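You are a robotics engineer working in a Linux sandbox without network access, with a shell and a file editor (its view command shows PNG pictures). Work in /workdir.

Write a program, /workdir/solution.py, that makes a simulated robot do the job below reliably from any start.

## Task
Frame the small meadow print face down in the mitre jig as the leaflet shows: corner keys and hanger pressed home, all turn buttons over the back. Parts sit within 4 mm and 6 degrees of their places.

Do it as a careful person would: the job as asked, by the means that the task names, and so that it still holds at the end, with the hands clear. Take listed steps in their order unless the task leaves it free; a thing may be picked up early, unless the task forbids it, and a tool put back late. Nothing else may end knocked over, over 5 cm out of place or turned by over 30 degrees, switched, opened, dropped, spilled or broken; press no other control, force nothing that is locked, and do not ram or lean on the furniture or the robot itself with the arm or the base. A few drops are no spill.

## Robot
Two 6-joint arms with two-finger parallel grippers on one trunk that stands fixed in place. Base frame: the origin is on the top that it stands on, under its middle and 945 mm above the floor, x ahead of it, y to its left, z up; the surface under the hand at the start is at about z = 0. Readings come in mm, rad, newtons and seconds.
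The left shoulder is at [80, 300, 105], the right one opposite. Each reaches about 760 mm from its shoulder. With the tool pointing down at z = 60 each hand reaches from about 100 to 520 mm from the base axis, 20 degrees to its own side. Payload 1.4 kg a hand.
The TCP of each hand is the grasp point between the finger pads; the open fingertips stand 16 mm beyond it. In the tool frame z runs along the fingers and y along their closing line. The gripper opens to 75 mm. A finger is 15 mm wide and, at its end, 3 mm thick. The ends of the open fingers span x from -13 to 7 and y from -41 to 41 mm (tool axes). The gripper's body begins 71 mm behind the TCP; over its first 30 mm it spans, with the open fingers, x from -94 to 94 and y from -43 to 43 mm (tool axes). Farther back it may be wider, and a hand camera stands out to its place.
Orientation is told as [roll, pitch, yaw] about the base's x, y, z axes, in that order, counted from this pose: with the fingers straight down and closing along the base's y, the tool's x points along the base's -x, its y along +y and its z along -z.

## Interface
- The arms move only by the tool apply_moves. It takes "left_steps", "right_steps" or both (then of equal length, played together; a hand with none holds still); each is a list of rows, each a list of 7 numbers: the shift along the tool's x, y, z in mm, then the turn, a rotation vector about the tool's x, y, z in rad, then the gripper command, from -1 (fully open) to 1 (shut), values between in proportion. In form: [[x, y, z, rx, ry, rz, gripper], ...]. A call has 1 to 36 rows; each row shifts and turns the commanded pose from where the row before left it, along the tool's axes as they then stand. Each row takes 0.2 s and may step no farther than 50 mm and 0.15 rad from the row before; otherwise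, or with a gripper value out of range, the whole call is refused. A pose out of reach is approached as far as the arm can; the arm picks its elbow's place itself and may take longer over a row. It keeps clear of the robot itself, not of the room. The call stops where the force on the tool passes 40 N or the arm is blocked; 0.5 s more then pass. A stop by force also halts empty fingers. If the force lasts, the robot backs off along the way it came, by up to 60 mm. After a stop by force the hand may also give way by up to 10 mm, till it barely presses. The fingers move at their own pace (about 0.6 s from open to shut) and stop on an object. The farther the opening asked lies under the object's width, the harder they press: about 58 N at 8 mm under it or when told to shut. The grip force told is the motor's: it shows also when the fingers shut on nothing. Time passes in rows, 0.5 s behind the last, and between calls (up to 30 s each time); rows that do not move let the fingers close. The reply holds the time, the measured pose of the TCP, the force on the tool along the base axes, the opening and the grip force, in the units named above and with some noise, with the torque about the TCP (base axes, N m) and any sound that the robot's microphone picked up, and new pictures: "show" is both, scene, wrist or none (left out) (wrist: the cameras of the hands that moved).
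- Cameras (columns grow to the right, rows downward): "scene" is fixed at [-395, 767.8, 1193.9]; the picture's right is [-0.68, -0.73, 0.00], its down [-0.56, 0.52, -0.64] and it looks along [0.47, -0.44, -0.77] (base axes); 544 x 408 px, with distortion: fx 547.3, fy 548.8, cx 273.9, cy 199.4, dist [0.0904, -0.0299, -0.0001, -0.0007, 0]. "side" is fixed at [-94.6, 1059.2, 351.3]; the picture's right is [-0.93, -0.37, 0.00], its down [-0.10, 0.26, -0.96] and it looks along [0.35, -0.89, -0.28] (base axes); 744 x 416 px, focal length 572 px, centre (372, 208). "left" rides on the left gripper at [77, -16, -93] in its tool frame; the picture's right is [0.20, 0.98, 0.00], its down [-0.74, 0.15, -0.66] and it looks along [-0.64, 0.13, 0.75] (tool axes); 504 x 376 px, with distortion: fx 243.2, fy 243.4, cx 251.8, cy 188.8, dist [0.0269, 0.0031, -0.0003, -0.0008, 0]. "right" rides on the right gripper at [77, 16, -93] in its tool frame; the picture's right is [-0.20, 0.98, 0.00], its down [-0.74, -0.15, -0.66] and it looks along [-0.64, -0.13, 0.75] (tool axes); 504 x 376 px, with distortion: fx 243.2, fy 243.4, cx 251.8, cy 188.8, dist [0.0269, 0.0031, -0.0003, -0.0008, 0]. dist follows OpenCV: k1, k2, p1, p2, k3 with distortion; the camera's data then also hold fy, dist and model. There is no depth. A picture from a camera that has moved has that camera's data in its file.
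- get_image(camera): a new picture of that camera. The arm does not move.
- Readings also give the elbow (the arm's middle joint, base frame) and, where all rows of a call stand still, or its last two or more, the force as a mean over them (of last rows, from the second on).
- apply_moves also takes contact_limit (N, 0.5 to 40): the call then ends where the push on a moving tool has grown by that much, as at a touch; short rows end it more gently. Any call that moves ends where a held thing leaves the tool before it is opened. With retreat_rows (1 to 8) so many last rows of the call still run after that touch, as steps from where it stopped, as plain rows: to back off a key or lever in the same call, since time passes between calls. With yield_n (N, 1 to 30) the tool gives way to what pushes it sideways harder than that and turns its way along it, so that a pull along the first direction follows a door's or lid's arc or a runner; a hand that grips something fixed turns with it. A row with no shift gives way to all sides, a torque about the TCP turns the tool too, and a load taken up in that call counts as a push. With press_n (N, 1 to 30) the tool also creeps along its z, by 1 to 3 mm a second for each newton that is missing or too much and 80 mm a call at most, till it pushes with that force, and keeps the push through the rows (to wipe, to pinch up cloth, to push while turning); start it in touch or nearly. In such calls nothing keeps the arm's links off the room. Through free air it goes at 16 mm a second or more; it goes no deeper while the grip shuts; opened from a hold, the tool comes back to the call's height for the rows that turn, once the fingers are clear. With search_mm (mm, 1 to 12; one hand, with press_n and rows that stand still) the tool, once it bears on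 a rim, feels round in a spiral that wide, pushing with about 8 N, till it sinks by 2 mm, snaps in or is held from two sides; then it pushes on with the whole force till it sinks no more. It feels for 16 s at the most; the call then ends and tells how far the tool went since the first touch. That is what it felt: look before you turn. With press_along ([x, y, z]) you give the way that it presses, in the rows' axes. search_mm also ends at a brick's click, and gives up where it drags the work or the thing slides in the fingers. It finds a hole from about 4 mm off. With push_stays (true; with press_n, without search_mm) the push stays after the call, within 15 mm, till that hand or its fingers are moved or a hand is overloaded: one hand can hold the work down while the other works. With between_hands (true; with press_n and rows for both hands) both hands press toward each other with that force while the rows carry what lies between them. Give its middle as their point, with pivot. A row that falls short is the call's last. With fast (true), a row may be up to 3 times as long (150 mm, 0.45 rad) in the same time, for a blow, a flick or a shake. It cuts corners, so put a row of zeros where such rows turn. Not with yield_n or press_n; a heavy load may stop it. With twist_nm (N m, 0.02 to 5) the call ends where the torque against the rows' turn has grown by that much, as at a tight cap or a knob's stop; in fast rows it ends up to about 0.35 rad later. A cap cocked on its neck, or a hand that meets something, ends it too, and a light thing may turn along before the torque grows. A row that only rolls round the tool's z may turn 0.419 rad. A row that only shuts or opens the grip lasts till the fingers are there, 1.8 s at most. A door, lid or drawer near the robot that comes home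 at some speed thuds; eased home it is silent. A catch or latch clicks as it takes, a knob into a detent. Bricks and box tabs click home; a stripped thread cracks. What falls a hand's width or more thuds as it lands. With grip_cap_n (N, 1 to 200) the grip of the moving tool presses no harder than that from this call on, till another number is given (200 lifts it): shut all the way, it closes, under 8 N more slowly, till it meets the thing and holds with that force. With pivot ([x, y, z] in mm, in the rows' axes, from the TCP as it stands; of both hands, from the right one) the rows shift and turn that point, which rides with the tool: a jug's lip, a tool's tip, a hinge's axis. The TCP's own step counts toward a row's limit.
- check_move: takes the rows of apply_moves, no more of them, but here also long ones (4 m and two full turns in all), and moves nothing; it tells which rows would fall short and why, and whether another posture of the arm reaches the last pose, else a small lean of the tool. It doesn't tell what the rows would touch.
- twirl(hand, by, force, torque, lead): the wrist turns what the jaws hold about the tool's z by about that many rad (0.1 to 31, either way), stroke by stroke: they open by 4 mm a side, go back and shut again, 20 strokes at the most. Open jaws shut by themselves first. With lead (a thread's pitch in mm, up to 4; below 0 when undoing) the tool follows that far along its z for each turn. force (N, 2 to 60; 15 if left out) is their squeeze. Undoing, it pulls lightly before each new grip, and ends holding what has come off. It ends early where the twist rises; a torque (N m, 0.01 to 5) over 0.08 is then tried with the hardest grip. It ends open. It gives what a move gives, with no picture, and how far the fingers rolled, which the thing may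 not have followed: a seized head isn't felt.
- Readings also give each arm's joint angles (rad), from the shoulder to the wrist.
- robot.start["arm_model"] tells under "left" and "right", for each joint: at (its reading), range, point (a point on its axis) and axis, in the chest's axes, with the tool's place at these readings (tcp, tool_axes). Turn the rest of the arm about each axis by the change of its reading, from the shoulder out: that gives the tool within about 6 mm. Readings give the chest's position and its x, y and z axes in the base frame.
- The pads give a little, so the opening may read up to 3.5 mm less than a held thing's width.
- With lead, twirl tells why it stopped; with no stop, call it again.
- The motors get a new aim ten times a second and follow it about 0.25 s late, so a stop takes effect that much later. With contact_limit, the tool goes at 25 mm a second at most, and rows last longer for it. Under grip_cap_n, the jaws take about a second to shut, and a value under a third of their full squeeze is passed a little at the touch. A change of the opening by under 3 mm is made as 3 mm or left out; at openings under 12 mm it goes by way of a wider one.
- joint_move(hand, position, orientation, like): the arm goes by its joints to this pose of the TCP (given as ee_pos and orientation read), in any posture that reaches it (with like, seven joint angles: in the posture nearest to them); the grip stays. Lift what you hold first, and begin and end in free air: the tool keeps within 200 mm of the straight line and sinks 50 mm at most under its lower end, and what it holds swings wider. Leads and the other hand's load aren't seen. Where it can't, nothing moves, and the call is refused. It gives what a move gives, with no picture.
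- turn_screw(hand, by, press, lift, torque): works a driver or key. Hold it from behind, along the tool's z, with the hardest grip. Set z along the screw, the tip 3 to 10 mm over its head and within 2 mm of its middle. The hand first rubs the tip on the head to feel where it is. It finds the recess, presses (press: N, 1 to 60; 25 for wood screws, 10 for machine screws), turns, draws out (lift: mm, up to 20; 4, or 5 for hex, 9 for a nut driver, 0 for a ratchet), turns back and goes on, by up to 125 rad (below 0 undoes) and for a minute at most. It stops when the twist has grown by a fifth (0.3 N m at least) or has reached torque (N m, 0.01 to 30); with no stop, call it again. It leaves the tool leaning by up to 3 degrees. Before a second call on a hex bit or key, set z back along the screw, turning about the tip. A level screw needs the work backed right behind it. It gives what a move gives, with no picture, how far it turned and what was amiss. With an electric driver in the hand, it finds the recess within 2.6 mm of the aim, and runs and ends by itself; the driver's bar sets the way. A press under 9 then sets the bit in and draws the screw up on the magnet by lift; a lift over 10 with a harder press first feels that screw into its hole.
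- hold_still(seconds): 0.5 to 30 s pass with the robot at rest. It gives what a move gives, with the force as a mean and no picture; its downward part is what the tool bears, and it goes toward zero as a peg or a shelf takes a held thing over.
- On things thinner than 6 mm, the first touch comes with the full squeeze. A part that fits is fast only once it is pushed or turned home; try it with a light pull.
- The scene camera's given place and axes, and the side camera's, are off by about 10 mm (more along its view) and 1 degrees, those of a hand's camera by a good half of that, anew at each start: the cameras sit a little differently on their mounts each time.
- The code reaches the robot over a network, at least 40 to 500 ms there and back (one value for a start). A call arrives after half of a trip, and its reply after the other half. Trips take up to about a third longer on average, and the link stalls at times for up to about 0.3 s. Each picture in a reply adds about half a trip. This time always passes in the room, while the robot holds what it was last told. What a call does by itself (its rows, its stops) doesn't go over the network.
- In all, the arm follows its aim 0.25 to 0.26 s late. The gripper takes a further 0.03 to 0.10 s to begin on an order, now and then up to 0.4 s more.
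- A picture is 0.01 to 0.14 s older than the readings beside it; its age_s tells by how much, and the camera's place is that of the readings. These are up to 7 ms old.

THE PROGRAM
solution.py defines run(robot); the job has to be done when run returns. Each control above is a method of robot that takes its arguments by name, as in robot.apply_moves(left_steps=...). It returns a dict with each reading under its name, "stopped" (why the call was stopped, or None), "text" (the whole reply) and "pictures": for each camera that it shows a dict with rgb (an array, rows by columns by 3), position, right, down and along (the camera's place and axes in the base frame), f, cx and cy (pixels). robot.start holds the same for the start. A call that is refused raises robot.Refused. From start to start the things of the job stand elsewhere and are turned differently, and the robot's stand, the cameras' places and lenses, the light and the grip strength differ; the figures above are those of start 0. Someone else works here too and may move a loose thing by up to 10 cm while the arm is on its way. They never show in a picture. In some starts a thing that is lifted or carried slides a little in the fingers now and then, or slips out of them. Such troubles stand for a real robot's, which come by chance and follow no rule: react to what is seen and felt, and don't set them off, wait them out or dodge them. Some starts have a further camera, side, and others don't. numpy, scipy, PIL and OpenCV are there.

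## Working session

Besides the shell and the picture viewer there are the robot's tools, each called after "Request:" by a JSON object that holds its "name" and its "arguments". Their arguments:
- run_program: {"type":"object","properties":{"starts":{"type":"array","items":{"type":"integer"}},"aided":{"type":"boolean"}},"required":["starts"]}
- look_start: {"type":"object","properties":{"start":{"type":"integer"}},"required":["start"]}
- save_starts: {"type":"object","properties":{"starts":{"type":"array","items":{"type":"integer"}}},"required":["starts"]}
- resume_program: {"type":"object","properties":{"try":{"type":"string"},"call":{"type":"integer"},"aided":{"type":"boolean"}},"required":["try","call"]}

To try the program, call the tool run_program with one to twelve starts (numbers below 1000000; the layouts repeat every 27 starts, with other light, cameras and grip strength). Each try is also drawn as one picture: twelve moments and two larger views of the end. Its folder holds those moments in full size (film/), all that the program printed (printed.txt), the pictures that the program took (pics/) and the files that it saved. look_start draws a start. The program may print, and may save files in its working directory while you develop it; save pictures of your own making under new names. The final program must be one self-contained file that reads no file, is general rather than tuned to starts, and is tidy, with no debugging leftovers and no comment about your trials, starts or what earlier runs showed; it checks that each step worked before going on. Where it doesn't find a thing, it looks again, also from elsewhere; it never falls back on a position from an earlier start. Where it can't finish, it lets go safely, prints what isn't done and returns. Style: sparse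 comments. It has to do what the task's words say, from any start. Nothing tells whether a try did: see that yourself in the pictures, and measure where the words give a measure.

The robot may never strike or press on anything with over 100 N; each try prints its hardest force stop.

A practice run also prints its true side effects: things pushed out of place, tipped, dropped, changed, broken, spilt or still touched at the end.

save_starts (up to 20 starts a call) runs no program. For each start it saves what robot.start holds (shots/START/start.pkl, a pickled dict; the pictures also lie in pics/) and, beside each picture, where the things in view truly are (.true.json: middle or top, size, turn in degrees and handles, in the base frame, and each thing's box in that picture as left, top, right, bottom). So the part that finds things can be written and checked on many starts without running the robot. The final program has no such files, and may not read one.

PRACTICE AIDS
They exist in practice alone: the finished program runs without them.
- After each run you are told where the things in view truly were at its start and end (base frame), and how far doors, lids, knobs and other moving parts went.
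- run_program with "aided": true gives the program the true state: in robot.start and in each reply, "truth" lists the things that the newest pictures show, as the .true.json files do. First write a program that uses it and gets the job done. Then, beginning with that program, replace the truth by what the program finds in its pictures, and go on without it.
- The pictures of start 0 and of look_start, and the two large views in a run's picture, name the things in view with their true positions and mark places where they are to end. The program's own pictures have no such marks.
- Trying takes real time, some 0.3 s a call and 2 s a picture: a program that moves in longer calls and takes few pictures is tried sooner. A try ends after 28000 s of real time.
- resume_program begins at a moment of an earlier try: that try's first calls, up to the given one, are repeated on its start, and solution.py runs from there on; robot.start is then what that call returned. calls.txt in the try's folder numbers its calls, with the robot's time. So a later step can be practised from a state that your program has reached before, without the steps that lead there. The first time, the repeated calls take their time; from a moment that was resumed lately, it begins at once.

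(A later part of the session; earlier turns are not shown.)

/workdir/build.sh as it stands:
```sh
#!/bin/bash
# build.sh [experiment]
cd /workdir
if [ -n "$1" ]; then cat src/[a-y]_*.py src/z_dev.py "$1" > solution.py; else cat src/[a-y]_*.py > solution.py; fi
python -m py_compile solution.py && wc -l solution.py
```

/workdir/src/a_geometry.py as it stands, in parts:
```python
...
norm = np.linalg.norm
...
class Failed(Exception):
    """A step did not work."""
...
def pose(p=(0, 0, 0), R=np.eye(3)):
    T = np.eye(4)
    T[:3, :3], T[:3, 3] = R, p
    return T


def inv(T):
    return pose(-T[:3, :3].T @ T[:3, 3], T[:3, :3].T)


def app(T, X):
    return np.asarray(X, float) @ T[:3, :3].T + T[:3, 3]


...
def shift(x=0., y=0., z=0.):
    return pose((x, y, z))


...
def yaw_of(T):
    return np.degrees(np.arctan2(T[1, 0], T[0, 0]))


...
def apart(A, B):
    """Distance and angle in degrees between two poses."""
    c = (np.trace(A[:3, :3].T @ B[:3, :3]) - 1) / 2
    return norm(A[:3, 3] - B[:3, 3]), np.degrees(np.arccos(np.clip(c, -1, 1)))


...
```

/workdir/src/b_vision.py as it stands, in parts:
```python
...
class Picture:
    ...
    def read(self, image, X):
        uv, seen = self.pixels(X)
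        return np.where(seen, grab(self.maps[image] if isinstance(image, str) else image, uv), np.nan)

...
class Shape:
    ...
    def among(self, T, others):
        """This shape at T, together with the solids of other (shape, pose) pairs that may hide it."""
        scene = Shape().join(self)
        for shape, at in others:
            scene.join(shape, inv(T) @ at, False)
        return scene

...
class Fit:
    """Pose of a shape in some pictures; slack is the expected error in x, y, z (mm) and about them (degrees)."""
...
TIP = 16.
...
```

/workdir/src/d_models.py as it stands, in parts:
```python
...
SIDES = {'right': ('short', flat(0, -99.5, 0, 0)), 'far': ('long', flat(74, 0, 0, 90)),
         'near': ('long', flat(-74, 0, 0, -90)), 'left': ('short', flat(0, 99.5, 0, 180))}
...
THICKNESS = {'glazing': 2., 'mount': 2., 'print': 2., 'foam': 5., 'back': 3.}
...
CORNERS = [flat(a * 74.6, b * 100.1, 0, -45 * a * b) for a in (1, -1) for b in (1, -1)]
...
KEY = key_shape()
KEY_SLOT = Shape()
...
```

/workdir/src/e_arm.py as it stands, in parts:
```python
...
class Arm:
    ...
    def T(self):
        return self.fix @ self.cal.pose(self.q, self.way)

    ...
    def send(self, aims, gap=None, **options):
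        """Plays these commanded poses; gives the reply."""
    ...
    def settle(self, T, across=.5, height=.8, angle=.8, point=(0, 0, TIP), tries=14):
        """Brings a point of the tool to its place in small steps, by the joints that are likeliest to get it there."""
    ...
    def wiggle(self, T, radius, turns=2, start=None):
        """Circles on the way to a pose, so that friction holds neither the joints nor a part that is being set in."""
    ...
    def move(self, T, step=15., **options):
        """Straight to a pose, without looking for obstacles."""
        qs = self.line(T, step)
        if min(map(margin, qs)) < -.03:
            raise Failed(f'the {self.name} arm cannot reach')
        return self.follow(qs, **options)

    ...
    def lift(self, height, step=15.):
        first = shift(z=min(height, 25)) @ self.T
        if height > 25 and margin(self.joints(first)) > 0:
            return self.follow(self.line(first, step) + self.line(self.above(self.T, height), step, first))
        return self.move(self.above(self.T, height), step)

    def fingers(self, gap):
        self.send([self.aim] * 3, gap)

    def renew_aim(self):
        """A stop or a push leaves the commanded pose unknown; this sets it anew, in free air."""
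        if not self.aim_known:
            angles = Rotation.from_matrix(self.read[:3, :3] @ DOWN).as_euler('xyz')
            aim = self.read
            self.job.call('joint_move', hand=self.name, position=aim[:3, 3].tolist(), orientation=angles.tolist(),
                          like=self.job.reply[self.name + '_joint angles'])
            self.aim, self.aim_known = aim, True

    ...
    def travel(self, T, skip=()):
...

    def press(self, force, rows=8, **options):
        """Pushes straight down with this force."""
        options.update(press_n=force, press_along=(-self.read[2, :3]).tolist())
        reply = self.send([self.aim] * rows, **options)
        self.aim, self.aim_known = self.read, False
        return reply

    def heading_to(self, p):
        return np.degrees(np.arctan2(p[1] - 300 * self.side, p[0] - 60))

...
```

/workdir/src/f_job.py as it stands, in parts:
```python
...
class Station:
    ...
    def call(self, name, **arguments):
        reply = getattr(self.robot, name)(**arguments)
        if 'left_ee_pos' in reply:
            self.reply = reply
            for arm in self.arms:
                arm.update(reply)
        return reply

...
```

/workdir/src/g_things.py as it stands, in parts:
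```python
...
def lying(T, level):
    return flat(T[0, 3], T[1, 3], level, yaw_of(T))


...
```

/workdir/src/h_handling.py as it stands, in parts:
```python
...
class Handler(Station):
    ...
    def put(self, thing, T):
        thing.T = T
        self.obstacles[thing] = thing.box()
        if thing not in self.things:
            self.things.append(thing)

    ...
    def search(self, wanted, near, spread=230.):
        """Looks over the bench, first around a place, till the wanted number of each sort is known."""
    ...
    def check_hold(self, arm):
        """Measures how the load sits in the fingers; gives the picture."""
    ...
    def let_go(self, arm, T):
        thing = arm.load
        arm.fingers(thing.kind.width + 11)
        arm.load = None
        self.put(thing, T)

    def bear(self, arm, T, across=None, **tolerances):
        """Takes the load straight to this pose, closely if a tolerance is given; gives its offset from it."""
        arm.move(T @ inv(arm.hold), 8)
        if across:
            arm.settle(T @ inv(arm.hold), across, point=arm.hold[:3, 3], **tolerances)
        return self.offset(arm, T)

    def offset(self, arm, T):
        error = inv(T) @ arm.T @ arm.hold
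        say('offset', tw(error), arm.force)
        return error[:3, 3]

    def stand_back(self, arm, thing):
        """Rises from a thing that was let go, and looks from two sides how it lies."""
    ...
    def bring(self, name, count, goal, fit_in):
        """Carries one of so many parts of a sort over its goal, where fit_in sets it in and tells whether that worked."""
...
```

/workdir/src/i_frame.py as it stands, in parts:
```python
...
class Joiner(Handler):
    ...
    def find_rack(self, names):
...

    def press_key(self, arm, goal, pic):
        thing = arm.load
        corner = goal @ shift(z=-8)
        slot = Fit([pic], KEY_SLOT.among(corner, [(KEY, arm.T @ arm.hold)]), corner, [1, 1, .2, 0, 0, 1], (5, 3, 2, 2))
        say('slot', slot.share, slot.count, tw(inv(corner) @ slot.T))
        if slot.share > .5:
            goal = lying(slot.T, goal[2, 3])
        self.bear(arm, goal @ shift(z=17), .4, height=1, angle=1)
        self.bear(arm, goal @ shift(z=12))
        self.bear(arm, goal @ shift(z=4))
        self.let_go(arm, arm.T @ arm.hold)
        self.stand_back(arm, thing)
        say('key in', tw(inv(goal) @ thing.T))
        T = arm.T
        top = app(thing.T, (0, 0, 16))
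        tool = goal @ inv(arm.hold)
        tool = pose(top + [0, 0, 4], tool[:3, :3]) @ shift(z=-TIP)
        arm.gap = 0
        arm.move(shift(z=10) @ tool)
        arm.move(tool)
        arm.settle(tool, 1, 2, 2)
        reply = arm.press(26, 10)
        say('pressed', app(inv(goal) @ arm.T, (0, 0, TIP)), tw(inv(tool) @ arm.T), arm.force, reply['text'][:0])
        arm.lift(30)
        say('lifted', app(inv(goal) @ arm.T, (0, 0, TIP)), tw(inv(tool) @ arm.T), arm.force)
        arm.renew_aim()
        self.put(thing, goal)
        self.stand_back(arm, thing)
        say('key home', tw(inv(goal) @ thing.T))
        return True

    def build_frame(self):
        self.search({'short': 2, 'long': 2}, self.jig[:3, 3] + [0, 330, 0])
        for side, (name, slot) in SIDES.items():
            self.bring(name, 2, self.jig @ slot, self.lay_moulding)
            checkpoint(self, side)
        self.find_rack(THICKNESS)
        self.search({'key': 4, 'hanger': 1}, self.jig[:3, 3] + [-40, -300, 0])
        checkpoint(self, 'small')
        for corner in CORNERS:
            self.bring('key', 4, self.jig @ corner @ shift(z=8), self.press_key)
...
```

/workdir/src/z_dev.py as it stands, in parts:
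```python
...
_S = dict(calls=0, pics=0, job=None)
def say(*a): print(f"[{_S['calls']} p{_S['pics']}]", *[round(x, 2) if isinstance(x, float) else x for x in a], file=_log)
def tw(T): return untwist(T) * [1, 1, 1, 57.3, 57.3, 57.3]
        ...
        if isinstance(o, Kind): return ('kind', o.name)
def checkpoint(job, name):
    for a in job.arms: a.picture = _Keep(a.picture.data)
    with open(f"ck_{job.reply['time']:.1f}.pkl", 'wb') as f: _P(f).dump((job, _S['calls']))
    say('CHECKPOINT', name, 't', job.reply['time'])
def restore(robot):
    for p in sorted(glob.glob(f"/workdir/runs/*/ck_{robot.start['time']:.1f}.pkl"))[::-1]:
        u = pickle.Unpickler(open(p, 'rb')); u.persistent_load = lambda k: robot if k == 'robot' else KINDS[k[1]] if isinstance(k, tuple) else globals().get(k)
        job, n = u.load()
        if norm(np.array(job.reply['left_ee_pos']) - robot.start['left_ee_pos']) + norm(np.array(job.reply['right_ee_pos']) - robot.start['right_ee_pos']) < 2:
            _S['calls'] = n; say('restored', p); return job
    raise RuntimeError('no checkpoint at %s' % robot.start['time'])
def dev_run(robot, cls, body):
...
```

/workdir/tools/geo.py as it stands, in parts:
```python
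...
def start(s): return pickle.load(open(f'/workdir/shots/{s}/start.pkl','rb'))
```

Request:
{"name": "run_program", "arguments": {"starts": [1,10,19], "aided": true}}

```text
start 1: the program ran to its end; ended at 442 s after 255 calls; force stops 0; side effects: none; picture: runs/013_start1/film.png
truly, at the start (base frame, mm): long walnut moulding middle [264.0, 86.0, 11.0], turned 8.0 degrees; short walnut moulding middle [497.0, 304.0, 11.0], turned 8.0 degrees; long walnut moulding middle [309.0, 456.0, 11.0], turned 13.0 degrees; short walnut moulding middle [319.0, 229.0, 11.0], turned -5.0 degrees; acrylic glazing middle [478.0, -410.0, 70.0], turned 15.0 degrees; window mount middle [496.0, -479.0, 70.0], turned 15.0 degrees; small meadow print middle [468.0, -375.0, 70.0], turned 15.0 degrees; foam filler sheet middle [487.0, -446.0, 70.0], turned 15.0 degrees; hardboard back middle [506.0, -517.0, 70.0], turned 15.0 degrees; dovetail key middle [177.0, -503.0, 8.0], turned 178.0 degrees; dovetail key middle [217.0, -246.0, 8.0], turned 38.0 degrees; dovetail key middle [262.0, -472.0, 8.0], turned 22.0 degrees; dovetail key middle [285.0, -312.0, 8.0], turned 165.0 degrees; press-on hanger middle [350.0, -568.0, 5.0], turned -145.0 degrees; sixth turn button middle [329.0, 230.0, 26.0], turned to 0.0 degrees (shut 0.0, open 110.0); third turn button middle [507.0, 307.0, 26.0], turned to 0.0 degrees (shut 0.0, open 110.0)
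truly, at the end (base frame, mm): long walnut moulding middle [374.0, -86.0, 23.0], turned 90.0 degrees; short walnut moulding middle [299.0, 14.0, 23.0], turned 180.0 degrees; long walnut moulding middle [226.0, -86.0, 23.0], turned -90.0 degrees; short walnut moulding middle [300.0, -185.0, 23.0], turned 0.0 degrees; acrylic glazing middle [478.0, -410.0, 70.0], turned 15.0 degrees; window mount middle [496.0, -479.0, 70.0], turned 15.0 degrees; small meadow print middle [468.0, -375.0, 70.0], turned 15.0 degrees; foam filler sheet middle [487.0, -446.0, 70.0], turned 15.0 degrees; hardboard back middle [506.0, -517.0, 70.0], turned 15.0 degrees; dovetail key middle [177.0, -503.0, 8.0], turned 178.0 degrees; dovetail key middle [217.0, -246.0, 8.0], turned 38.0 degrees; dovetail key middle [262.0, -472.0, 8.0], turned 22.0 degrees; dovetail key middle [285.0, -312.0, 8.0], turned 165.0 degrees; press-on hanger middle [350.0, -568.0, 5.0], turned -145.0 degrees; slotted sheet holder middle [487.0, -446.0, 13.0], turned -75.0 degrees; sixth turn button middle [310.0, -183.0, 38.0], turned to -0.0 degrees (shut 0.0, open 110.0)
truly, parts that move: sixth turn button turns from 0 (shut) to 110 (open) degrees: 0 at the start, 0 to 0 on the way, -0 at the end; third turn button turns from 0 (shut) to 110 (open) degrees: 0 at the start, 0 to 0 on the way, 0 at the end; fourth turn button turns from 0 (shut) to 110 (open) degrees: 0 at the start, 0 to 0 on the way, 0 at the end; first turn button turns from 0 (shut) to 110 (open) degrees: 0 at the start, 0 to 0 on the way, -0 at the end; second turn button turns from 0 (shut) to 110 (open) degrees: 0 at the start, 0 to 0 on the way, 0 at the end; fifth turn button turns from 0 (shut) to 110 (open) degrees: 0 at the start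, 0 to 0 on the way, 0 at the end
<run_path>.Failed: no way was found to carry the key

start 10: the program ran to its end; ended at 403 s after 240 calls; force stops 0; side effects: none; picture: runs/013_start10/film.png
truly, at the start (base frame, mm): long walnut moulding middle [299.0, 358.0, 11.0], turned 2.0 degrees; short walnut moulding middle [367.0, 502.0, 11.0], turned 1.0 degrees; long walnut moulding middle [466.0, 614.0, 11.0], turned -147.0 degrees; short walnut moulding middle [386.0, 427.0, 11.0], turned 1.0 degrees; acrylic glazing middle [468.0, -203.0, 70.0], turned 0.0 degrees; window mount middle [468.0, -273.0, 70.0], turned 1.0 degrees; small meadow print middle [468.0, -167.0, 70.0], turned 0.0 degrees; foam filler sheet middle [468.0, -240.0, 70.0], turned 0.0 degrees; hardboard back middle [469.0, -314.0, 70.0], turned 1.0 degrees; dovetail key middle [132.0, 68.0, 8.0], turned -35.0 degrees; dovetail key middle [381.0, -386.0, 8.0], turned -65.0 degrees; dovetail key middle [226.0, -284.0, 8.0], turned -92.0 degrees; second turn button middle [348.0, 362.0, 26.0], turned to 0.0 degrees (shut 0.0, open 110.0); slotted sheet holder middle [468.0, -240.0, 13.0], turned -89.0 degrees; sixth turn button middle [396.0, 430.0, 26.0], turned to 0.0 degrees (shut 0.0, open 110.0); first turn button middle [270.0, 359.0, 26.0], turned to 0.0 degrees (shut 0.0, open 110.0)
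truly, at the end (base frame, mm): long walnut moulding middle [374.0, 114.0, 23.0], turned 90.0 degrees; short walnut moulding middle [300.0, 215.0, 23.0], turned 180.0 degrees; long walnut moulding middle [226.0, 115.0, 23.0], turned -90.0 degrees; short walnut moulding middle [300.0, 15.0, 23.0], turned 0.0 degrees; acrylic glazing middle [468.0, -203.0, 70.0], turned 0.0 degrees; window mount middle [468.0, -273.0, 70.0], turned 1.0 degrees; small meadow print middle [468.0, -167.0, 70.0], turned 0.0 degrees; foam filler sheet middle [468.0, -240.0, 70.0], turned 0.0 degrees; hardboard back middle [469.0, -314.0, 70.0], turned 1.0 degrees; dovetail key middle [132.0, 68.0, 8.0], turned -35.0 degrees; dovetail key middle [381.0, -386.0, 8.0], turned -65.0 degrees; dovetail key middle [226.0, -284.0, 8.0], turned -92.0 degrees; dovetail key middle [240.0, -87.0, 8.0], turned 96.0 degrees; press-on hanger middle [363.0, -74.0, 5.0], turned 38.0 degrees; sixth turn button middle [310.0, 17.0, 38.0], turned to 0.0 degrees (shut 0.0, open 110.0); fifth turn button middle [228.0, 65.0, 38.0], turned to 0.0 degrees (shut 0.0, open 110.0)
truly, parts that move: second turn button turns from 0 (shut) to 110 (open) degrees: 0 at the start, 0 to 0 on the way, 0 at the end; sixth turn button turns from 0 (shut) to 110 (open) degrees: 0 at the start, 0 to 0 on the way, 0 at the end; first turn button turns from 0 (shut) to 110 (open) degrees: 0 at the start, 0 to 0 on the way, 0 at the end; third turn button turns from 0 (shut) to 110 (open) degrees: 0 at the start, 0 to 0 on the way, 0 at the end; fifth turn button turns from 0 (shut) to 110 (open) degrees: 0 at the start, 0 to 0 on the way, 0 at the end; fourth turn button turns from 0 (shut) to 110 (open) degrees: 0 at the start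, 0 to 0 on the way, 0 at the end
<run_path>.Failed: no way was found to carry the key

start 19: the program ran to its end; ended at 480 s after 251 calls; force stops 0; side effects: none; picture: runs/013_start19/film.png
truly, at the start (base frame, mm): long walnut moulding middle [274.0, 126.0, 11.0], turned -17.0 degrees; short walnut moulding middle [240.0, 286.0, 11.0], turned -1.0 degrees; long walnut moulding middle [308.0, 374.0, 11.0], turned 1.0 degrees; short walnut moulding middle [490.0, 252.0, 11.0], turned -165.0 degrees; acrylic glazing middle [418.0, -399.0, 70.0], turned 12.0 degrees; window mount middle [433.0, -470.0, 70.0], turned 12.0 degrees; small meadow print middle [411.0, -364.0, 70.0], turned 12.0 degrees; foam filler sheet middle [426.0, -436.0, 70.0], turned 12.0 degrees; hardboard back middle [442.0, -508.0, 70.0], turned 12.0 degrees; dovetail key middle [229.0, -345.0, 8.0], turned 21.0 degrees; dovetail key middle [176.0, -461.0, 8.0], turned -96.0 degrees; dovetail key middle [316.0, -515.0, 8.0], turned -2.0 degrees; dovetail key middle [149.0, -122.0, 8.0], turned -5.0 degrees; press-on hanger middle [196.0, -503.0, 5.0], turned -79.0 degrees; fifth turn button middle [357.0, 377.0, 26.0], turned to 0.0 degrees (shut 0.0, open 110.0); sixth turn button middle [480.0, 248.0, 26.0], turned to 0.0 degrees (shut 0.0, open 110.0)
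truly, at the end (base frame, mm): long walnut moulding middle [374.0, -86.0, 23.0], turned 90.0 degrees; short walnut moulding middle [300.0, -185.0, 23.0], turned 0.0 degrees; long walnut moulding middle [226.0, -85.0, 23.0], turned -90.0 degrees; short walnut moulding middle [299.0, 15.0, 23.0], turned -180.0 degrees; acrylic glazing middle [418.0, -399.0, 70.0], turned 12.0 degrees; window mount middle [433.0, -470.0, 70.0], turned 12.0 degrees; small meadow print middle [411.0, -364.0, 70.0], turned 12.0 degrees; foam filler sheet middle [426.0, -436.0, 70.0], turned 12.0 degrees; hardboard back middle [442.0, -508.0, 70.0], turned 12.0 degrees; dovetail key middle [229.0, -345.0, 8.0], turned 21.0 degrees; dovetail key middle [176.0, -461.0, 8.0], turned -96.0 degrees; dovetail key middle [316.0, -515.0, 8.0], turned -2.0 degrees; dovetail key middle [149.0, -122.0, 8.0], turned -5.0 degrees; fifth turn button middle [228.0, -135.0, 38.0], turned to 0.0 degrees (shut 0.0, open 110.0); fourth turn button middle [228.0, -56.0, 38.0], turned to 0.0 degrees (shut 0.0, open 110.0); third turn button middle [310.0, -183.0, 38.0], turned to 0.0 degrees (shut 0.0, open 110.0)
truly, parts that move: fifth turn button turns from 0 (shut) to 110 (open) degrees: 0 at the start, 0 to 0 on the way, 0 at the end; sixth turn button turns from 0 (shut) to 110 (open) degrees: 0 at the start, 0 to 0 on the way, 0 at the end; fourth turn button turns from 0 (shut) to 110 (open) degrees: 0 at the start, 0 to 0 on the way, 0 at the end; third turn button turns from 0 (shut) to 110 (open) degrees: 0 at the start, 0 to 0 on the way, 0 at the end; first turn button turns from 0 (shut) to 110 (open) degrees: 0 at the start, 0 to 0 on the way, 0 at the end; second turn button turns from 0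 (shut) to 110 (open) degrees: 0 at the start, 0 to 0 on the way, 0 at the end
<run_path>.Failed: no way was found to carry the key
```

```bash
cd /workdir; for s in 1 19; do grep -vE "anchor" runs/013_start$s/log.txt | awk '/offset/{l=$0; next} {if(l)print l; l=""; print}' | cut -c1-110 | grep -vE "^  |grip" | head -36; done; grep CHECKP runs/013_start10/log.txt
```

```text
[69 p20] jig [300.29 -85.12  12.  ]
[69 p20] CHECKPOINT calibrated t 117.0
[78 p23] plan short [319.74 228.83   0.  ] 12.17 left 0 [300.34 -47.12  17.1 ] 44.92 False
[81 p24] refit 0.84 168 [-0.66  0.67 -0.56  0.03  0.25 -0.22]
[91 p25] hold 0.75 114 [-1.31  0.07 -0.14  0.01  0.27 -0.06]
[93 p25] offset [ 1.35  0.01  1.6  -0.21  0.14  0.17] [ 0.2 -0.5  2.4]
[95 p25] plan short [301.29 -46.16  17.1 ] 2.6 right 0 [ 300.16 -184.62   12.  ] -0.08 True
[99 p26] refit 0.98 248 [-0.46  0.18 -0.61 -0.02  0.21  0.27]
[110 p27] hold 0.78 124 [-2.77 -0.08  0.54 -0.04 -0.09 -0.02]
[116 p27] offset [ 1.41  0.52 -0.45  0.03 -0.44 -0.02] [0.4 0.4 1.8]
[124 p29] refit 0.89 375 [-0.72  0.39  0.07 -0.29  0.09  0.06]
[124 p29] CHECKPOINT right t 217.8
[124 p29] plan long [264.03  85.54   0.  ] 3.29 right 0 [374.29 -85.22  12.  ] 89.92 True
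[127 p30] refit 0.98 262 [ 0.95  0.29 -0.27  0.04  0.15 -0.22]
[135 p31] hold 0.91 157 [-1.33 -0.05 -0.1  -0.1  -0.06 -0.05]
[146 p31] offset [ 0.35  0.   -0.29 -0.33 -0.29 -0.12] [-0.1  0.   0.7]
[154 p33] refit 0.9 446 [-0.72  0.49  0.42 -0.03  0.67 -0.17]
[154 p33] CHECKPOINT far t 260.6
[154 p33] plan long [310.16 457.49   0.  ] 3.03 left 0 [226.29 -85.02  12.  ] -90.08 True
[157 p34] refit 0.93 235 [-0.58  0.05 -0.35 -0.01  0.04 -0.64]
[169 p35] hold 0.78 150 [-1.1   0.09 -0.88 -0.04  0.11  0.31]
[180 p35] offset [ 1.91  0.95 -0.55  0.36 -0.55 -0.07] [ 0.7 -3.2  1.8]
[188 p37] refit 0.75 317 [ 0.05  0.52  0.06 -0.01  0.41  0.35]
[188 p37] CHECKPOINT near t 309.8
[188 p37] plan short [498.67 303.3    0.  ] 13.61 left 0 [300.34 -47.12  17.1 ] -105.08 False
[191 p38] refit 0.94 186 [-0.53  1.27  0.18 -0.15  0.29 -0.16]
[204 p39] hold 0.71 106 [-0.17 -0.06 -1.02 -0.01  0.18  0.09]
[207 p39] offset [ 1.35  1.61  2.07  0.33 -0.34  0.07] [ 0.5 -3.   3.5]
[209 p39] plan short [301.55 -48.84  17.1 ] 2.83 right 5 [300.43  14.38  12.  ] 179.92 True
[213 p40] refit 0.8 158 [-1.08 -0.37 -0.53 -0.03 -0.22  0.04]
[224 p41] hold 0.62 85 [-1.49 -0.01 -0.69 -0.07  0.38  0.01]
[230 p41] offset [-0.23 -0.49 -0.15 -0.41  0.26  0.02] [ 1.1 -0.4 -0.4]
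[238 p43] refit 0.75 211 [0.22 0.35 0.41 0.56 0.18 0.05]
[238 p43] CHECKPOINT left t 390.6
[255 p48] CHECKPOINT small t 441.4
[255 p48] Traceback (most recent call last):
[65 p19] jig [300.48 -85.27  12.  ]
[65 p19] CHECKPOINT calibrated t 116.6
[95 p29] plan short [240.22 286.22   0.  ] 12.06 left 0 [300.52 -47.27  17.1 ] 44.93 False
[98 p30] refit 0.97 267 [ 0.81  0.33  0.23  0.17  0.1  -0.18]
[106 p31] hold 0.93 121 [-0.05 -0.05 -0.43  0.05  0.26  0.04]
[108 p31] offset [-0.33 -0.04  1.58  0.09  0.32  0.11] [ 1.5 -1.2  3.7]
[110 p31] plan short [300.32 -47.52  17.1 ] 2.54 right 0 [ 300.36 -184.77   12.  ] -0.07 True
[114 p32] refit 0.97 195 [-0.43  0.41 -0.23 -0.05  0.26 -0.11]
[125 p33] hold 0.9 134 [-2.21  0.05  0.88 -0.02  0.15  0.01]
[132 p33] offset [ 0.79  0.09 -0.61  0.13 -0.27 -0.22] [1.9 0.  2.1]
[140 p35] refit 0.84 313 [-0.67  0.22 -0.03 -0.71  0.1   0.05]
[140 p35] CHECKPOINT right t 288.7
[140 p35] plan long [274.85 126.79   0.  ] 4.92 right 1 [374.48 -85.35  12.  ] 89.93 True
[143 p36] refit 0.95 258 [ 0.55 -0.74 -0.38  0.15  0.28 -0.06]
[150 p37] hold 0.89 166 [-1.62 -0.02  0.01 -0.02 -0.03  0.17]
[157 p37] offset [ 1.38 -0.31 -0.8  -0.22 -0.45  0.14] [1.4 0.5 0.5]
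[165 p39] refit 0.86 447 [-0.71  0.47  0.35  0.47  0.69 -0.12]
[165 p39] CHECKPOINT far t 336.6
[165 p39] plan long [308.59 374.36   0.  ] 2.81 left 0 [226.48 -85.18  12.  ] -90.07 True
[168 p40] refit 0.98 340 [ 0.49  0.7   0.36 -0.02  0.02 -0.09]
[178 p41] hold 0.92 178 [ 0.14  0.04 -0.27  0.01  0.05  0.27]
[190 p41] offset [ 0.73  0.67 -1.06 -0.03 -0.11  0.11] [ 1.8 -2.5  3.5]
[198 p43] refit 0.92 428 [0.41 0.19 0.14 0.08 0.01 0.14]
[198 p43] CHECKPOINT near t 387.8
[198 p43] plan short [493.44 251.97   0.  ] 2.76 left 5 [300.59  14.23  12.  ] 179.93 True
[202 p44] refit 0.97 202 [ 1.59 -1.38  0.6   0.02 -0.03 -0.46]
[217 p45] hold 0.89 136 [-0.38 -0.12 -1.18  0.05  0.24 -0.04]
[230 p45] offset [-0.14 -0.18  0.37  0.12  0.2   0.1 ] [ 0.8 -1.1  2.2]
[238 p47] refit 0.92 286 [ 0.07 -0.44 -0.03 -0.23  0.23 -0.17]
[238 p47] CHECKPOINT left t 446.1
[251 p51] CHECKPOINT small t 479.4
[251 p51] Traceback (most recent call last):
<run_path>.Failed: no way was found to carry the key

[251 p51] END real 439.94 cpu 67.2
[67 p19] CHECKPOINT calibrated t 114.1
[103 p26] CHECKPOINT right t 180.8
[132 p30] CHECKPOINT far t 223.7
[185 p36] CHECKPOINT near t 310.3
[231 p42] CHECKPOINT left t 383.1
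[240 p45] CHECKPOINT small t 402.8
```

```bash
cd /workdir; python - <<'E'
s=open('src/i_frame.py').read()
a=s.index("    def press_key(")
s=s[:a]+'''    def press_key(self, arm, goal, pic):
        thing = arm.load
        corner = goal @ shift(z=-16)
        slot = Fit([pic], KEY_SLOT.among(corner, [(KEY, arm.T @ arm.hold)]), corner, [1, 1, .2, 0, 0, 1], (5, 3, 2, 2))
        say('slot', slot.share, slot.count, tw(inv(corner) @ slot.T))
        if slot.share > .5:
            goal = lying(slot.T, goal[2, 3])
        self.bear(arm, goal @ shift(z=9), .4, height=1, angle=1)
        tool = goal @ inv(arm.hold)
        for radius, height in (1.5, 8), (4, 5), (6, 5):
            arm.wiggle(shift(z=-3) @ tool, radius, 2, shift(z=height) @ tool)
            if self.offset(arm, goal)[2] < 2:
                break
        self.let_go(arm, arm.T @ arm.hold)
        self.stand_back(arm, thing)
        say('key in', tw(inv(goal) @ thing.T))
        top = app(thing.T, (0, 0, 16))
        tool = pose(top + [0, 0, 4], tool[:3, :3]) @ shift(z=-TIP)
        arm.travel(shift(z=25) @ tool)
        arm.gap = 0
        arm.move(tool)
        arm.settle(tool, 1, 2, 2)
        for force in 8, 16, 26:
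            reply = arm.press(force, 10)
            say('pressed', force, app(inv(goal) @ arm.T, (0, 0, TIP)), tw(inv(tool) @ arm.T), arm.force, reply['text'][-200:])
        arm.lift(30)
        say('lifted', app(inv(goal) @ arm.T, (0, 0, TIP)), tw(inv(tool) @ arm.T), arm.force)
        arm.renew_aim()
        self.put(thing, goal @ shift(z=-8))
        self.stand_back(arm, thing)
        say('key home', tw(inv(goal) @ thing.T))
        return True

    def lay_mouldings(self):
        self.search({'short': 2, 'long': 2}, self.jig[:3, 3] + [0, 330, 0])
        for name, slot in SIDES.values():
            self.bring(name, 2, self.jig @ slot, self.lay_moulding)

    def survey(self):
        self.find_rack(THICKNESS)
        self.search({'key': 4, 'hanger': 1}, self.jig[:3, 3] + [-40, -300, 0])

    def set_keys(self):
        for corner in CORNERS:
            self.bring('key', 4, self.jig @ corner @ shift(z=16), self.press_key)
'''
open('src/i_frame.py','w').write(s)
E
cat > dev/x4.py <<'E'
def body(job):
    _S['most'] = 24
    for t in job.things: say(t.kind.name, t.T[:3,3], yaw_of(t.T))
    job.set_keys()
    checkpoint(job, 'keys')
def run(robot): dev_run(robot, Joiner, body)
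E
./build.sh dev/x4.py; tail -3 runs/013_start10/calls.txt
```

```text
1567 solution.py
238 402.1 s apply_moves
239 402.8 s apply_moves
240 402.9 s get_image
```

Request:
{"name": "resume_program", "arguments": {"try": "013_start10", "call": 240, "aided": true}}

```text
start 10: the program crashed; ended at 403 s after 0 calls; force stops 0; side effects: none; picture: runs/014_start10/film.png
truly, at the start (base frame, mm): long walnut moulding middle [299.0, 358.0, 11.0], turned 2.0 degrees; short walnut moulding middle [367.0, 502.0, 11.0], turned 1.0 degrees; long walnut moulding middle [466.0, 614.0, 11.0], turned -147.0 degrees; short walnut moulding middle [386.0, 427.0, 11.0], turned 1.0 degrees; acrylic glazing middle [468.0, -203.0, 70.0], turned 0.0 degrees; window mount middle [468.0, -273.0, 70.0], turned 1.0 degrees; small meadow print middle [468.0, -167.0, 70.0], turned 0.0 degrees; foam filler sheet middle [468.0, -240.0, 70.0], turned 0.0 degrees; hardboard back middle [469.0, -314.0, 70.0], turned 1.0 degrees; dovetail key middle [132.0, 68.0, 8.0], turned -35.0 degrees; dovetail key middle [381.0, -386.0, 8.0], turned -65.0 degrees; dovetail key middle [226.0, -284.0, 8.0], turned -92.0 degrees; second turn button middle [348.0, 362.0, 26.0], turned to 0.0 degrees (shut 0.0, open 110.0); slotted sheet holder middle [468.0, -240.0, 13.0], turned -89.0 degrees; sixth turn button middle [396.0, 430.0, 26.0], turned to 0.0 degrees (shut 0.0, open 110.0); first turn button middle [270.0, 359.0, 26.0], turned to 0.0 degrees (shut 0.0, open 110.0)
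truly, at the end (base frame, mm): long walnut moulding middle [374.0, 114.0, 23.0], turned 90.0 degrees; short walnut moulding middle [300.0, 215.0, 23.0], turned 180.0 degrees; long walnut moulding middle [226.0, 115.0, 23.0], turned -90.0 degrees; short walnut moulding middle [300.0, 15.0, 23.0], turned 0.0 degrees; acrylic glazing middle [468.0, -203.0, 70.0], turned 0.0 degrees; window mount middle [468.0, -273.0, 70.0], turned 1.0 degrees; small meadow print middle [468.0, -167.0, 70.0], turned 0.0 degrees; foam filler sheet middle [468.0, -240.0, 70.0], turned 0.0 degrees; hardboard back middle [469.0, -314.0, 70.0], turned 1.0 degrees; dovetail key middle [132.0, 68.0, 8.0], turned -35.0 degrees; dovetail key middle [381.0, -386.0, 8.0], turned -65.0 degrees; dovetail key middle [226.0, -284.0, 8.0], turned -92.0 degrees; dovetail key middle [240.0, -87.0, 8.0], turned 96.0 degrees; press-on hanger middle [363.0, -74.0, 5.0], turned 38.0 degrees; sixth turn button middle [310.0, 17.0, 38.0], turned to 0.0 degrees (shut 0.0, open 110.0); fifth turn button middle [228.0, 65.0, 38.0], turned to 0.0 degrees (shut 0.0, open 110.0)
truly, parts that move: second turn button turns from 0 (shut) to 110 (open) degrees: 0 at the start, 0 to 0 on the way, 0 at the end; sixth turn button turns from 0 (shut) to 110 (open) degrees: 0 at the start, 0 to 0 on the way, 0 at the end; first turn button turns from 0 (shut) to 110 (open) degrees: 0 at the start, 0 to 0 on the way, 0 at the end; third turn button turns from 0 (shut) to 110 (open) degrees: 0 at the start, 0 to 0 on the way, 0 at the end; fifth turn button turns from 0 (shut) to 110 (open) degrees: 0 at the start, 0 to 0 on the way, 0 at the end; fourth turn button turns from 0 (shut) to 110 (open) degrees: 0 at the start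, 0 to 0 on the way, 0 at the end
Traceback (most recent call last):
  File "solution.py", line 1567, in run
    def run(robot): dev_run(robot, Joiner, body)
                    ~~~~~~~^^^^^^^^^^^^^^^^^^^^^
  File "solution.py", line 1556, in dev_run
    job = restore(robot) if robot.start['time'] > 0 else cls(robot)
          ~~~~~~~^^^^^^^
  File "solution.py", line 1553, in restore
    raise RuntimeError('no checkpoint at %s' % robot.start['time'])
RuntimeError: no checkpoint at 402.9
```

```bash
cd /workdir; python - <<'E'
s=open('src/z_dev.py').read()
s=s.replace('''    for p in sorted(glob.glob(f"/workdir/runs/*/ck_{robot.start['time']:.1f}.pkl"))[::-1]:
''','''    for p in sorted(glob.glob("/workdir/runs/*/ck_*.pkl"))[::-1]:
        if abs(float(p.split('ck_')[1][:-4]) - robot.start['time']) > 2.5: continue
''').replace("        if norm(np.array(job.reply['left_ee_pos'])","        if 'left_ee_pos' not in robot.start or norm(np.array(job.reply['left_ee_pos'])")
s=s.replace("def checkpoint(job, name):\n","def checkpoint(job, name):\n    job.call('hold_still', seconds=.5)\n")
open('src/z_dev.py','w').write(s)
E
./build.sh dev/x4.py
```

```text
1569 solution.py
```

Request:
{"name": "resume_program", "arguments": {"try": "013_start10", "call": 239, "aided": true}}

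```text
start 10: the program ran to its end; ended at 726 s after 209 calls; force stops 0; side effects: kf key1 is still touched; picture: runs/015_start10/film.png
truly, at the start (base frame, mm): long walnut moulding middle [299.0, 358.0, 11.0], turned 2.0 degrees; short walnut moulding middle [367.0, 502.0, 11.0], turned 1.0 degrees; long walnut moulding middle [466.0, 614.0, 11.0], turned -147.0 degrees; short walnut moulding middle [386.0, 427.0, 11.0], turned 1.0 degrees; acrylic glazing middle [468.0, -203.0, 70.0], turned 0.0 degrees; window mount middle [468.0, -273.0, 70.0], turned 1.0 degrees; small meadow print middle [468.0, -167.0, 70.0], turned 0.0 degrees; foam filler sheet middle [468.0, -240.0, 70.0], turned 0.0 degrees; hardboard back middle [469.0, -314.0, 70.0], turned 1.0 degrees; dovetail key middle [132.0, 68.0, 8.0], turned -35.0 degrees; dovetail key middle [381.0, -386.0, 8.0], turned -65.0 degrees; dovetail key middle [226.0, -284.0, 8.0], turned -92.0 degrees; second turn button middle [348.0, 362.0, 26.0], turned to 0.0 degrees (shut 0.0, open 110.0); slotted sheet holder middle [468.0, -240.0, 13.0], turned -89.0 degrees; sixth turn button middle [396.0, 430.0, 26.0], turned to 0.0 degrees (shut 0.0, open 110.0); first turn button middle [270.0, 359.0, 26.0], turned to 0.0 degrees (shut 0.0, open 110.0)
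truly, at the end (base frame, mm): long walnut moulding middle [374.0, 115.0, 23.0], turned 90.0 degrees; short walnut moulding middle [300.0, 215.0, 23.0], turned 180.0 degrees; long walnut moulding middle [226.0, 115.0, 23.0], turned -90.0 degrees; short walnut moulding middle [301.0, 15.0, 23.0], turned 0.0 degrees; acrylic glazing middle [468.0, -203.0, 70.0], turned 0.0 degrees; window mount middle [468.0, -273.0, 70.0], turned 1.0 degrees; small meadow print middle [468.0, -167.0, 70.0], turned 0.0 degrees; foam filler sheet middle [468.0, -240.0, 70.0], turned 0.0 degrees; hardboard back middle [469.0, -314.0, 70.0], turned 1.0 degrees; dovetail key middle [228.0, 213.0, 82.0], turned -90.0 degrees; dovetail key middle [375.0, 215.0, 28.0], turned 180.0 degrees; press-on hanger middle [363.0, -74.0, 5.0], turned 38.0 degrees; third turn button middle [290.0, 213.0, 38.0], turned to 0.0 degrees (shut 0.0, open 110.0); fourth turn button middle [228.0, 144.0, 38.0], turned to 0.0 degrees (shut 0.0, open 110.0); fifth turn button middle [228.0, 65.0, 38.0], turned to 0.0 degrees (shut 0.0, open 110.0); first turn button middle [372.0, 86.0, 38.0], turned to 0.0 degrees (shut 0.0, open 110.0)
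truly, parts that move: second turn button turns from 0 (shut) to 110 (open) degrees: 0 at the start, 0 to 0 on the way, -0 at the end; sixth turn button turns from 0 (shut) to 110 (open) degrees: 0 at the start, 0 to 0 on the way, 0 at the end; first turn button turns from 0 (shut) to 110 (open) degrees: 0 at the start, 0 to 0 on the way, 0 at the end; third turn button turns from 0 (shut) to 110 (open) degrees: 0 at the start, 0 to 0 on the way, 0 at the end; fifth turn button turns from 0 (shut) to 110 (open) degrees: 0 at the start, 0 to 0 on the way, 0 at the end; fourth turn button turns from 0 (shut) to 110 (open) degrees: 0 at the start, 0 to 0 on the way, 0 at the end
RuntimeError: too many pictures
```

```bash
cd /workdir; cut -c1-330 runs/015_start10/log.txt | grep -v anchor | head -70
```

```text
[240 p0] restored /workdir/runs/013_start10/ck_402.8.pkl
[240 p0] short [299.87  15.42  12.38] 0.07
[240 p0] long [226.45 114.76  11.73] -89.81
[240 p0] long [374.32 114.62  12.34] 89.89
[240 p0] short [300.15 214.61  12.25] 179.74
[240 p0] key [ 381.81 -385.59    0.  ] 69.87
[240 p0] key [ 225.36 -282.9     0.  ] 39.57
[240 p0] key [240.84 -85.87   0.  ] 50.57
[240 p0] hanger [369.61 -80.67   0.  ] 150.31
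[240 p0] key [132.47  68.86   0.  ] 100.61
[240 p0] plan key [240.84 -85.87   0.  ] 4.36 left 5 [374.64 215.4   28.  ] 135.06 True
[243 p1] refit 0.97 30 [-0.87  0.08  0.   -0.12  0.   -0.01]
[251 p1] grip 18.9 [-0.05  0.83  0.83  0.08  0.06  0.1 ]
[255 p2] hold 0.94 15 [-0.03 -0.02  0.32  0.   -0.21 -0.  ]
[255 p2] slot 1.0 51 [-0.5   0.36  0.    0.    0.    0.16]
[263 p2] offset [-0.08  0.09  0.93  0.09 -0.21 -0.  ] [-0.1 -0.7  0.3]
[264 p2] offset [-0.52 -0.28  1.19 -0.11  0.12 -0.14] [-1.8 -0.1 -0.2]
[272 p4] refit 0.85 35 [ 0.71 -0.35 -8.06 -1.26 -1.17  0.74]
[272 p4] key in [ 0.17 -0.65 -6.87 -1.37 -1.04  0.6 ]
[277 p4] pressed 8 [-2.8  -0.61  6.8 ] [-0.3  -2.43  6.32  0.89 -0.29 -0.17] [ 4.6 -0.7  8.9] : [-33.0, -258.0, 339.2]
left joints allow a turn about the tool's z of: [3.142, -1.047]
chest position: [0.0, 0.0, 104.9]
chest axes: [[1.0, 0.0, 0.0001], [0.0, 1.0, 0.0001], [-0.0001, -0.0001, 1.0]]
[278 p4] ODD apply_moves {'press_n': 16, 'press_along': [-0.032994010826119816, -0.018988512915173887, 0.9992751531119326]} {'heard': 'snap'}
[278 p4] pressed 16 [-3.04 -0.04  5.03] [ 0.44 -2.33  8.11  2.11 -0.92 -0.18] [ 0.6  1.7 16.5] 58.0, 339.2]
left joints allow a turn about the tool's z of: [3.142, -1.047]
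chest position: [0.0, 0.0, 104.9]
chest axes: [[1.0, 0.0, 0.0002], [0.0, 1.0, 0.0001], [-0.0002, -0.0001, 1.0]]
heard: snap
[279 p4] pressed 26 [-2.21  1.45  3.29] [ 1.87 -1.23  9.86  3.07 -0.72 -0.14] [-0.5  2.7 26.1] : [-33.0, -258.0, 339.2]
left joints allow a turn about the tool's z of: [3.142, -1.047]
chest position: [0.0, 0.0, 104.9]
chest axes: [[1.0, 0.0, 0.0003], [0.0, 1.0, 0.0002], [-0.0003, -0.0002, 1.0]]
[280 p4] lifted [-2.47 -0.17  5.97] [ 0.37 -1.58  7.17  2.75 -1.1  -0.11] [-6.8  2.5  3.5]
[288 p6] refit 1.0 38 [-0.07  0.02  0.09  0.22 -0.83 -0.11]
[288 p6] key home [-0.07  0.02 -7.91  0.22 -0.83 -0.11]
[288 p6] plan key [132.47  68.86   0.  ] 6.46 left 1 [374.84  15.2   28.  ] -134.94 True
[291 p7] refit 1.0 34 [-1.82  0.53 -0.23  0.1   0.06 -0.68]
[298 p7] grip 18.9 [ 0.44  0.76 -0.39 -0.46  0.06 -1.33]
[302 p8] hold 1.0 20 [ 0.12 -0.07  0.42  0.01 -0.19 -0.02]
[302 p8] slot 1.0 51 [ 0.69  0.05 -0.01  0.    0.   -1.05]
[315 p8] offset [-0.08  0.39 -0.68  0.11  0.22  0.06] [ 4.4 -4.3  1.7]
[316 p8] offset [-0.15  0.58  2.52  0.15  0.22  0.07] [-0.4  0.2  1.6]
[317 p8] offset [-0.38  3.08  4.46  0.78  0.29  0.08] [ 1.7 -1.3  2.2]
[318 p8] offset [-0.72  4.29  5.14  0.85  0.37  0.17] [ 7.  -7.7  3.9]
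[326 p10] refit 1.0 67 [ 1.22 -0.89  1.   -1.37 -1.34 -0.49]
[326 p10] key in [ 0.51  3.39  6.12 -0.53 -0.97 -0.32]
[334 p10] pressed 8 [ 0.71 -1.   18.61] [ 5.75 -0.41  6.63  0.22  0.01  0.24] [ 1.2 -1.1  6.6] ht_elbow: [-32.9, -257.9, 339.1]
left joints allow a turn about the tool's z of: [1.92, -2.269]
chest position: [0.0, 0.0, 104.9]
chest axes: [[1.0, 0.0, 0.0001], [0.0, 1.0, 0.0], [-0.0001, 0.0, 1.0]]
[335 p10] pressed 16 [ 1.09 -1.13 17.92] [ 6.32 -0.82  7.28  0.14 -1.18  0.25] [ 2.2 -1.5 15.9] ht_elbow: [-32.9, -257.9, 339.1]
left joints allow a turn about the tool's z of: [1.92, -2.269]
chest position: [0.0, 0.0, 104.9]
chest axes: [[1.0, 0.0, 0.0002], [0.0, 1.0, 0.0], [-0.0002, 0.0, 1.0]]
[336 p10] pressed 26 [ 1.32 -1.58 16.67] [ 7.44 -1.07  8.45  0.04 -2.84  0.32] [-1.6  1.4 23.4] ht_elbow: [-32.9, -257.9, 339.1]
left joints allow a turn about the tool's z of: [1.92, -2.269]
chest position: [0.0, 0.0, 104.9]
chest axes: [[1.0, 0.0, 0.0003], [0.0, 1.0, 0.0], [-0.0003, 0.0, 1.0]]
[337 p10] lifted [ 1.11 -0.82 18.6 ] [ 6.08 -0.85  6.68  0.11 -1.79  0.36] [-5.2  4.1  9. ]
[345 p12] refit 0.49 22 [-1.02  1.36  2.58 -0.52  0.72 -1.54]
[345 p12] TROUBLE the key is not where it was put
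[348 p13] plan key [ 225.36 -282.9     0.  ] 14.78 right 5 [300.2   60.23  17.1 ] 30.06 False
[351 p14] refit 1.0 41 [-0.85 -2.68 -0.42 -0.12  0.12  3.73]
[354 p14] grip 18.9 [ 0.67 -1.01  1.07  0.4   0.47  0.14]
[359 p15] hold 0.82 14 [-0.84 -0.    0.19  0.   -0.22 -0.01]
[360 p15] offset [-0.1  -0.64  1.05  0.09 -0.13 -0.16] [-2.9 -4.1 -0.5]
[361 p15] offset [ 1.39 -0.68  2.67 -0.01 -0.27 -0.08] [ 0.4 -0.9  2.3]
[363 p15] plan key [301.73  60.33  17.1 ] 4.77 left 6 [374.84  15.2   28.  ] 45.06 True
[367 p16] refit 0.88 30 [-0.64  1.84 -0.13 -0.13 -0.01 -1.01]
```

```bash
cd /workdir; python - <<'E'
s=open('src/e_arm.py').read()
a=s.index("    def press("); b=s.index("    def heading_to(")
s=s[:a]+s[b:]
s=s.replace('''    def renew_aim(self):''','''    def push(self, force):
        """Bears down till something snaps home or the force is reached, and comes back; tells whether it snapped."""
        start, depth, snapped = self.aim, 0., False
        while not snapped and self.force[2] < force and depth < 85:
            depth += np.clip((force - self.force[2]) / 1.2, 3, 12)
            snapped = 'snap' in (self.send([shift(z=-depth) @ start] * 3).get('heard') or '')
            say('push', depth, self.force, app(self.T, (0, 0, TIP)), snapped)
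        self.send([shift(z=-depth * t) @ start for t in (.7, .4, .1)])
        return snapped

    def renew_aim(self):''')
open('src/e_arm.py','w').write(s)
s=open('src/i_frame.py').read()
a=s.index("    def press_key("); b=s.index("    def lay_mouldings(")
s=s[:a]+'''    def enter(self, arm, goal, height):
        """Lowers the load from this height into a close fit; tells whether it went in."""
        self.bear(arm, shift(z=height + 3) @ goal, .4, height=1, angle=1)
        tool = shift(z=-3) @ goal @ inv(arm.hold)
        arm.move(tool, 4)
        for radius in 2.5, 4, 5.5:
            if self.offset(arm, goal)[2] < height - 3.5:
                return True
            arm.wiggle(shift(z=-1) @ tool, radius)
        return self.offset(arm, goal)[2] < height - 3.5

    def press_home(self, arm, top):
        """Pushes on a point with the shut fingertips; tells whether something snapped."""
        tool = pose(top + [0, 0, 4], arm.T[:3, :3]) @ shift(z=-TIP)
        arm.move(shift(z=14) @ tool)
        arm.fingers(0)
        arm.move(tool)
        arm.settle(tool, 1, 2, 2, tries=5)
        snapped = arm.push(30)
        arm.move(shift(z=14) @ tool)
        return snapped

    def press_key(self, arm, goal, pic):
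        thing = arm.load
        for _ in range(3):
            corner = goal @ shift(z=-16)
            slot = Fit([pic], KEY_SLOT.among(corner, [(KEY, arm.T @ arm.hold)]), corner, [1, 1, .2, 0, 0, 1], (5, 3, 2, 2))
            say('slot', slot.share, slot.count, tw(inv(corner) @ slot.T))
            goal = lying(slot.T, goal[2, 3]) if slot.share > .5 else goal
            if self.enter(arm, goal, 6):
                break
            arm.lift(35)
            pic = self.check_hold(arm)
        else:
            raise Failed('a key does not enter its slot')
        home = shift(z=-8) @ goal
        self.let_go(arm, home)
        if self.press_home(arm, app(home, (0, 0, 17))):
            return True
        self.stand_back(arm, thing)
        say('key', tw(inv(home) @ thing.T))
        return apart(home, thing.T)[0] < 1.8

'''+s[b:]
open('src/i_frame.py','w').write(s)
E
./build.sh dev/x4.py; cut -c1-200 runs/015_start10/log.txt | grep -E "^\[" | grep -v anchor | sed -n '52,90p'
```

```text
1582 solution.py
[370 p16] grip 18.9 [-0.99  0.42 -0.08 -0.07 -0.17  0.41]
[374 p17] hold 0.95 20 [-0.02 -0.07  0.41  0.02 -0.17 -0.02]
[374 p17] slot 0.57 28 [-0.56 -3.68  0.1   0.    0.    0.34]
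[389 p17] offset [ 0.25 -3.71  0.11 -0.85 -0.17  0.29] [ 3.4 -2.7 -0.1]
[390 p17] offset [ 0.38 -5.79  4.71 -1.46 -0.19  0.02] [ 3.1 -2.5  3.4]
[391 p17] offset [ 0.42 -5.69  4.87 -1.36 -0.19 -0.01] [ 3.4 -2.8  4.3]
[392 p17] offset [ 0.32 -5.66  5.16 -1.16 -0.16  0.01] [ 3.7 -2.9  4.3]
[400 p19] refit 0.8 56 [-0.97 -0.23  0.44  1.02  0.06  1.07]
[400 p19] key in [-0.65 -5.88  5.6  -0.14 -0.09  1.08]
[406 p19] pressed 8 [-0.94 -8.34 20.8 ] [-1.24 -0.25  5.16  0.06 -1.4   0.66] [ 5.  -4.9  8.1] ht_elbow: [-56.0, -264.0, 328.0]
[407 p19] pressed 16 [-1.02 -8.84 19.7 ] [-1.14 -0.34  6.35  0.02 -2.89  0.7 ] [ 1.8 -2.4 16.6] ht_elbow: [-56.0, -264.0, 328.0]
[408 p19] pressed 26 [-1.43 -9.78 19.24] [-1.42 -0.77  7.01 -0.05 -4.88  0.73] [-1.7  1.2 24.3] ht_elbow: [-56.0, -264.0, 328.0]
[409 p19] lifted [ -1.18 -10.04  20.28] [-2.24 -0.51  6.   -0.04 -3.5   0.64] [-3.3  2.1 12.1]
[417 p21] refit 0.63 31 [-0.45  3.24  2.99 -0.95 -0.02  0.54]
[417 p21] key home [-0.45  3.24 -5.01 -0.95 -0.02  0.54]
[417 p21] plan key [ 381.81 -385.59    0.  ] 13.55 right 5 [300.2   60.23  17.1 ] 30.06 False
[420 p22] refit 1.0 45 [-0.99 -0.56 -0.05 -0.08  0.09  0.17]
[423 p22] grip 18.9 [-0.13 -0.32  1.36  0.03  0.13  0.  ]
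[430 p23] hold 0.59 10 [-2.89  0.01 -0.21 -0.   -0.09  0.  ]
[432 p23] offset [ 0.18  0.55 -0.6   0.37  0.11  0.06] [ 0.1 -0.7  1.3]
[433 p23] offset [ 0.47 -0.08 -0.03  0.26 -0.12  0.05] [0.6 0.3 1.8]
[435 p23] plan key [300.64  60.39  17.1 ] 3.53 left 5 [225.44 215.25  28.  ] 45.06 True
[439 p24] refit 0.79 30 [-0.36  1.61  0.08 -0.05 -0.02 -0.71]
[445 p24] grip 18.9 [ 0.35  0.38  0.69  0.06  0.31 -0.25]
[449 p25] Traceback (most recent call last):
[449 p25] END real 255.41 cpu 11.99
```

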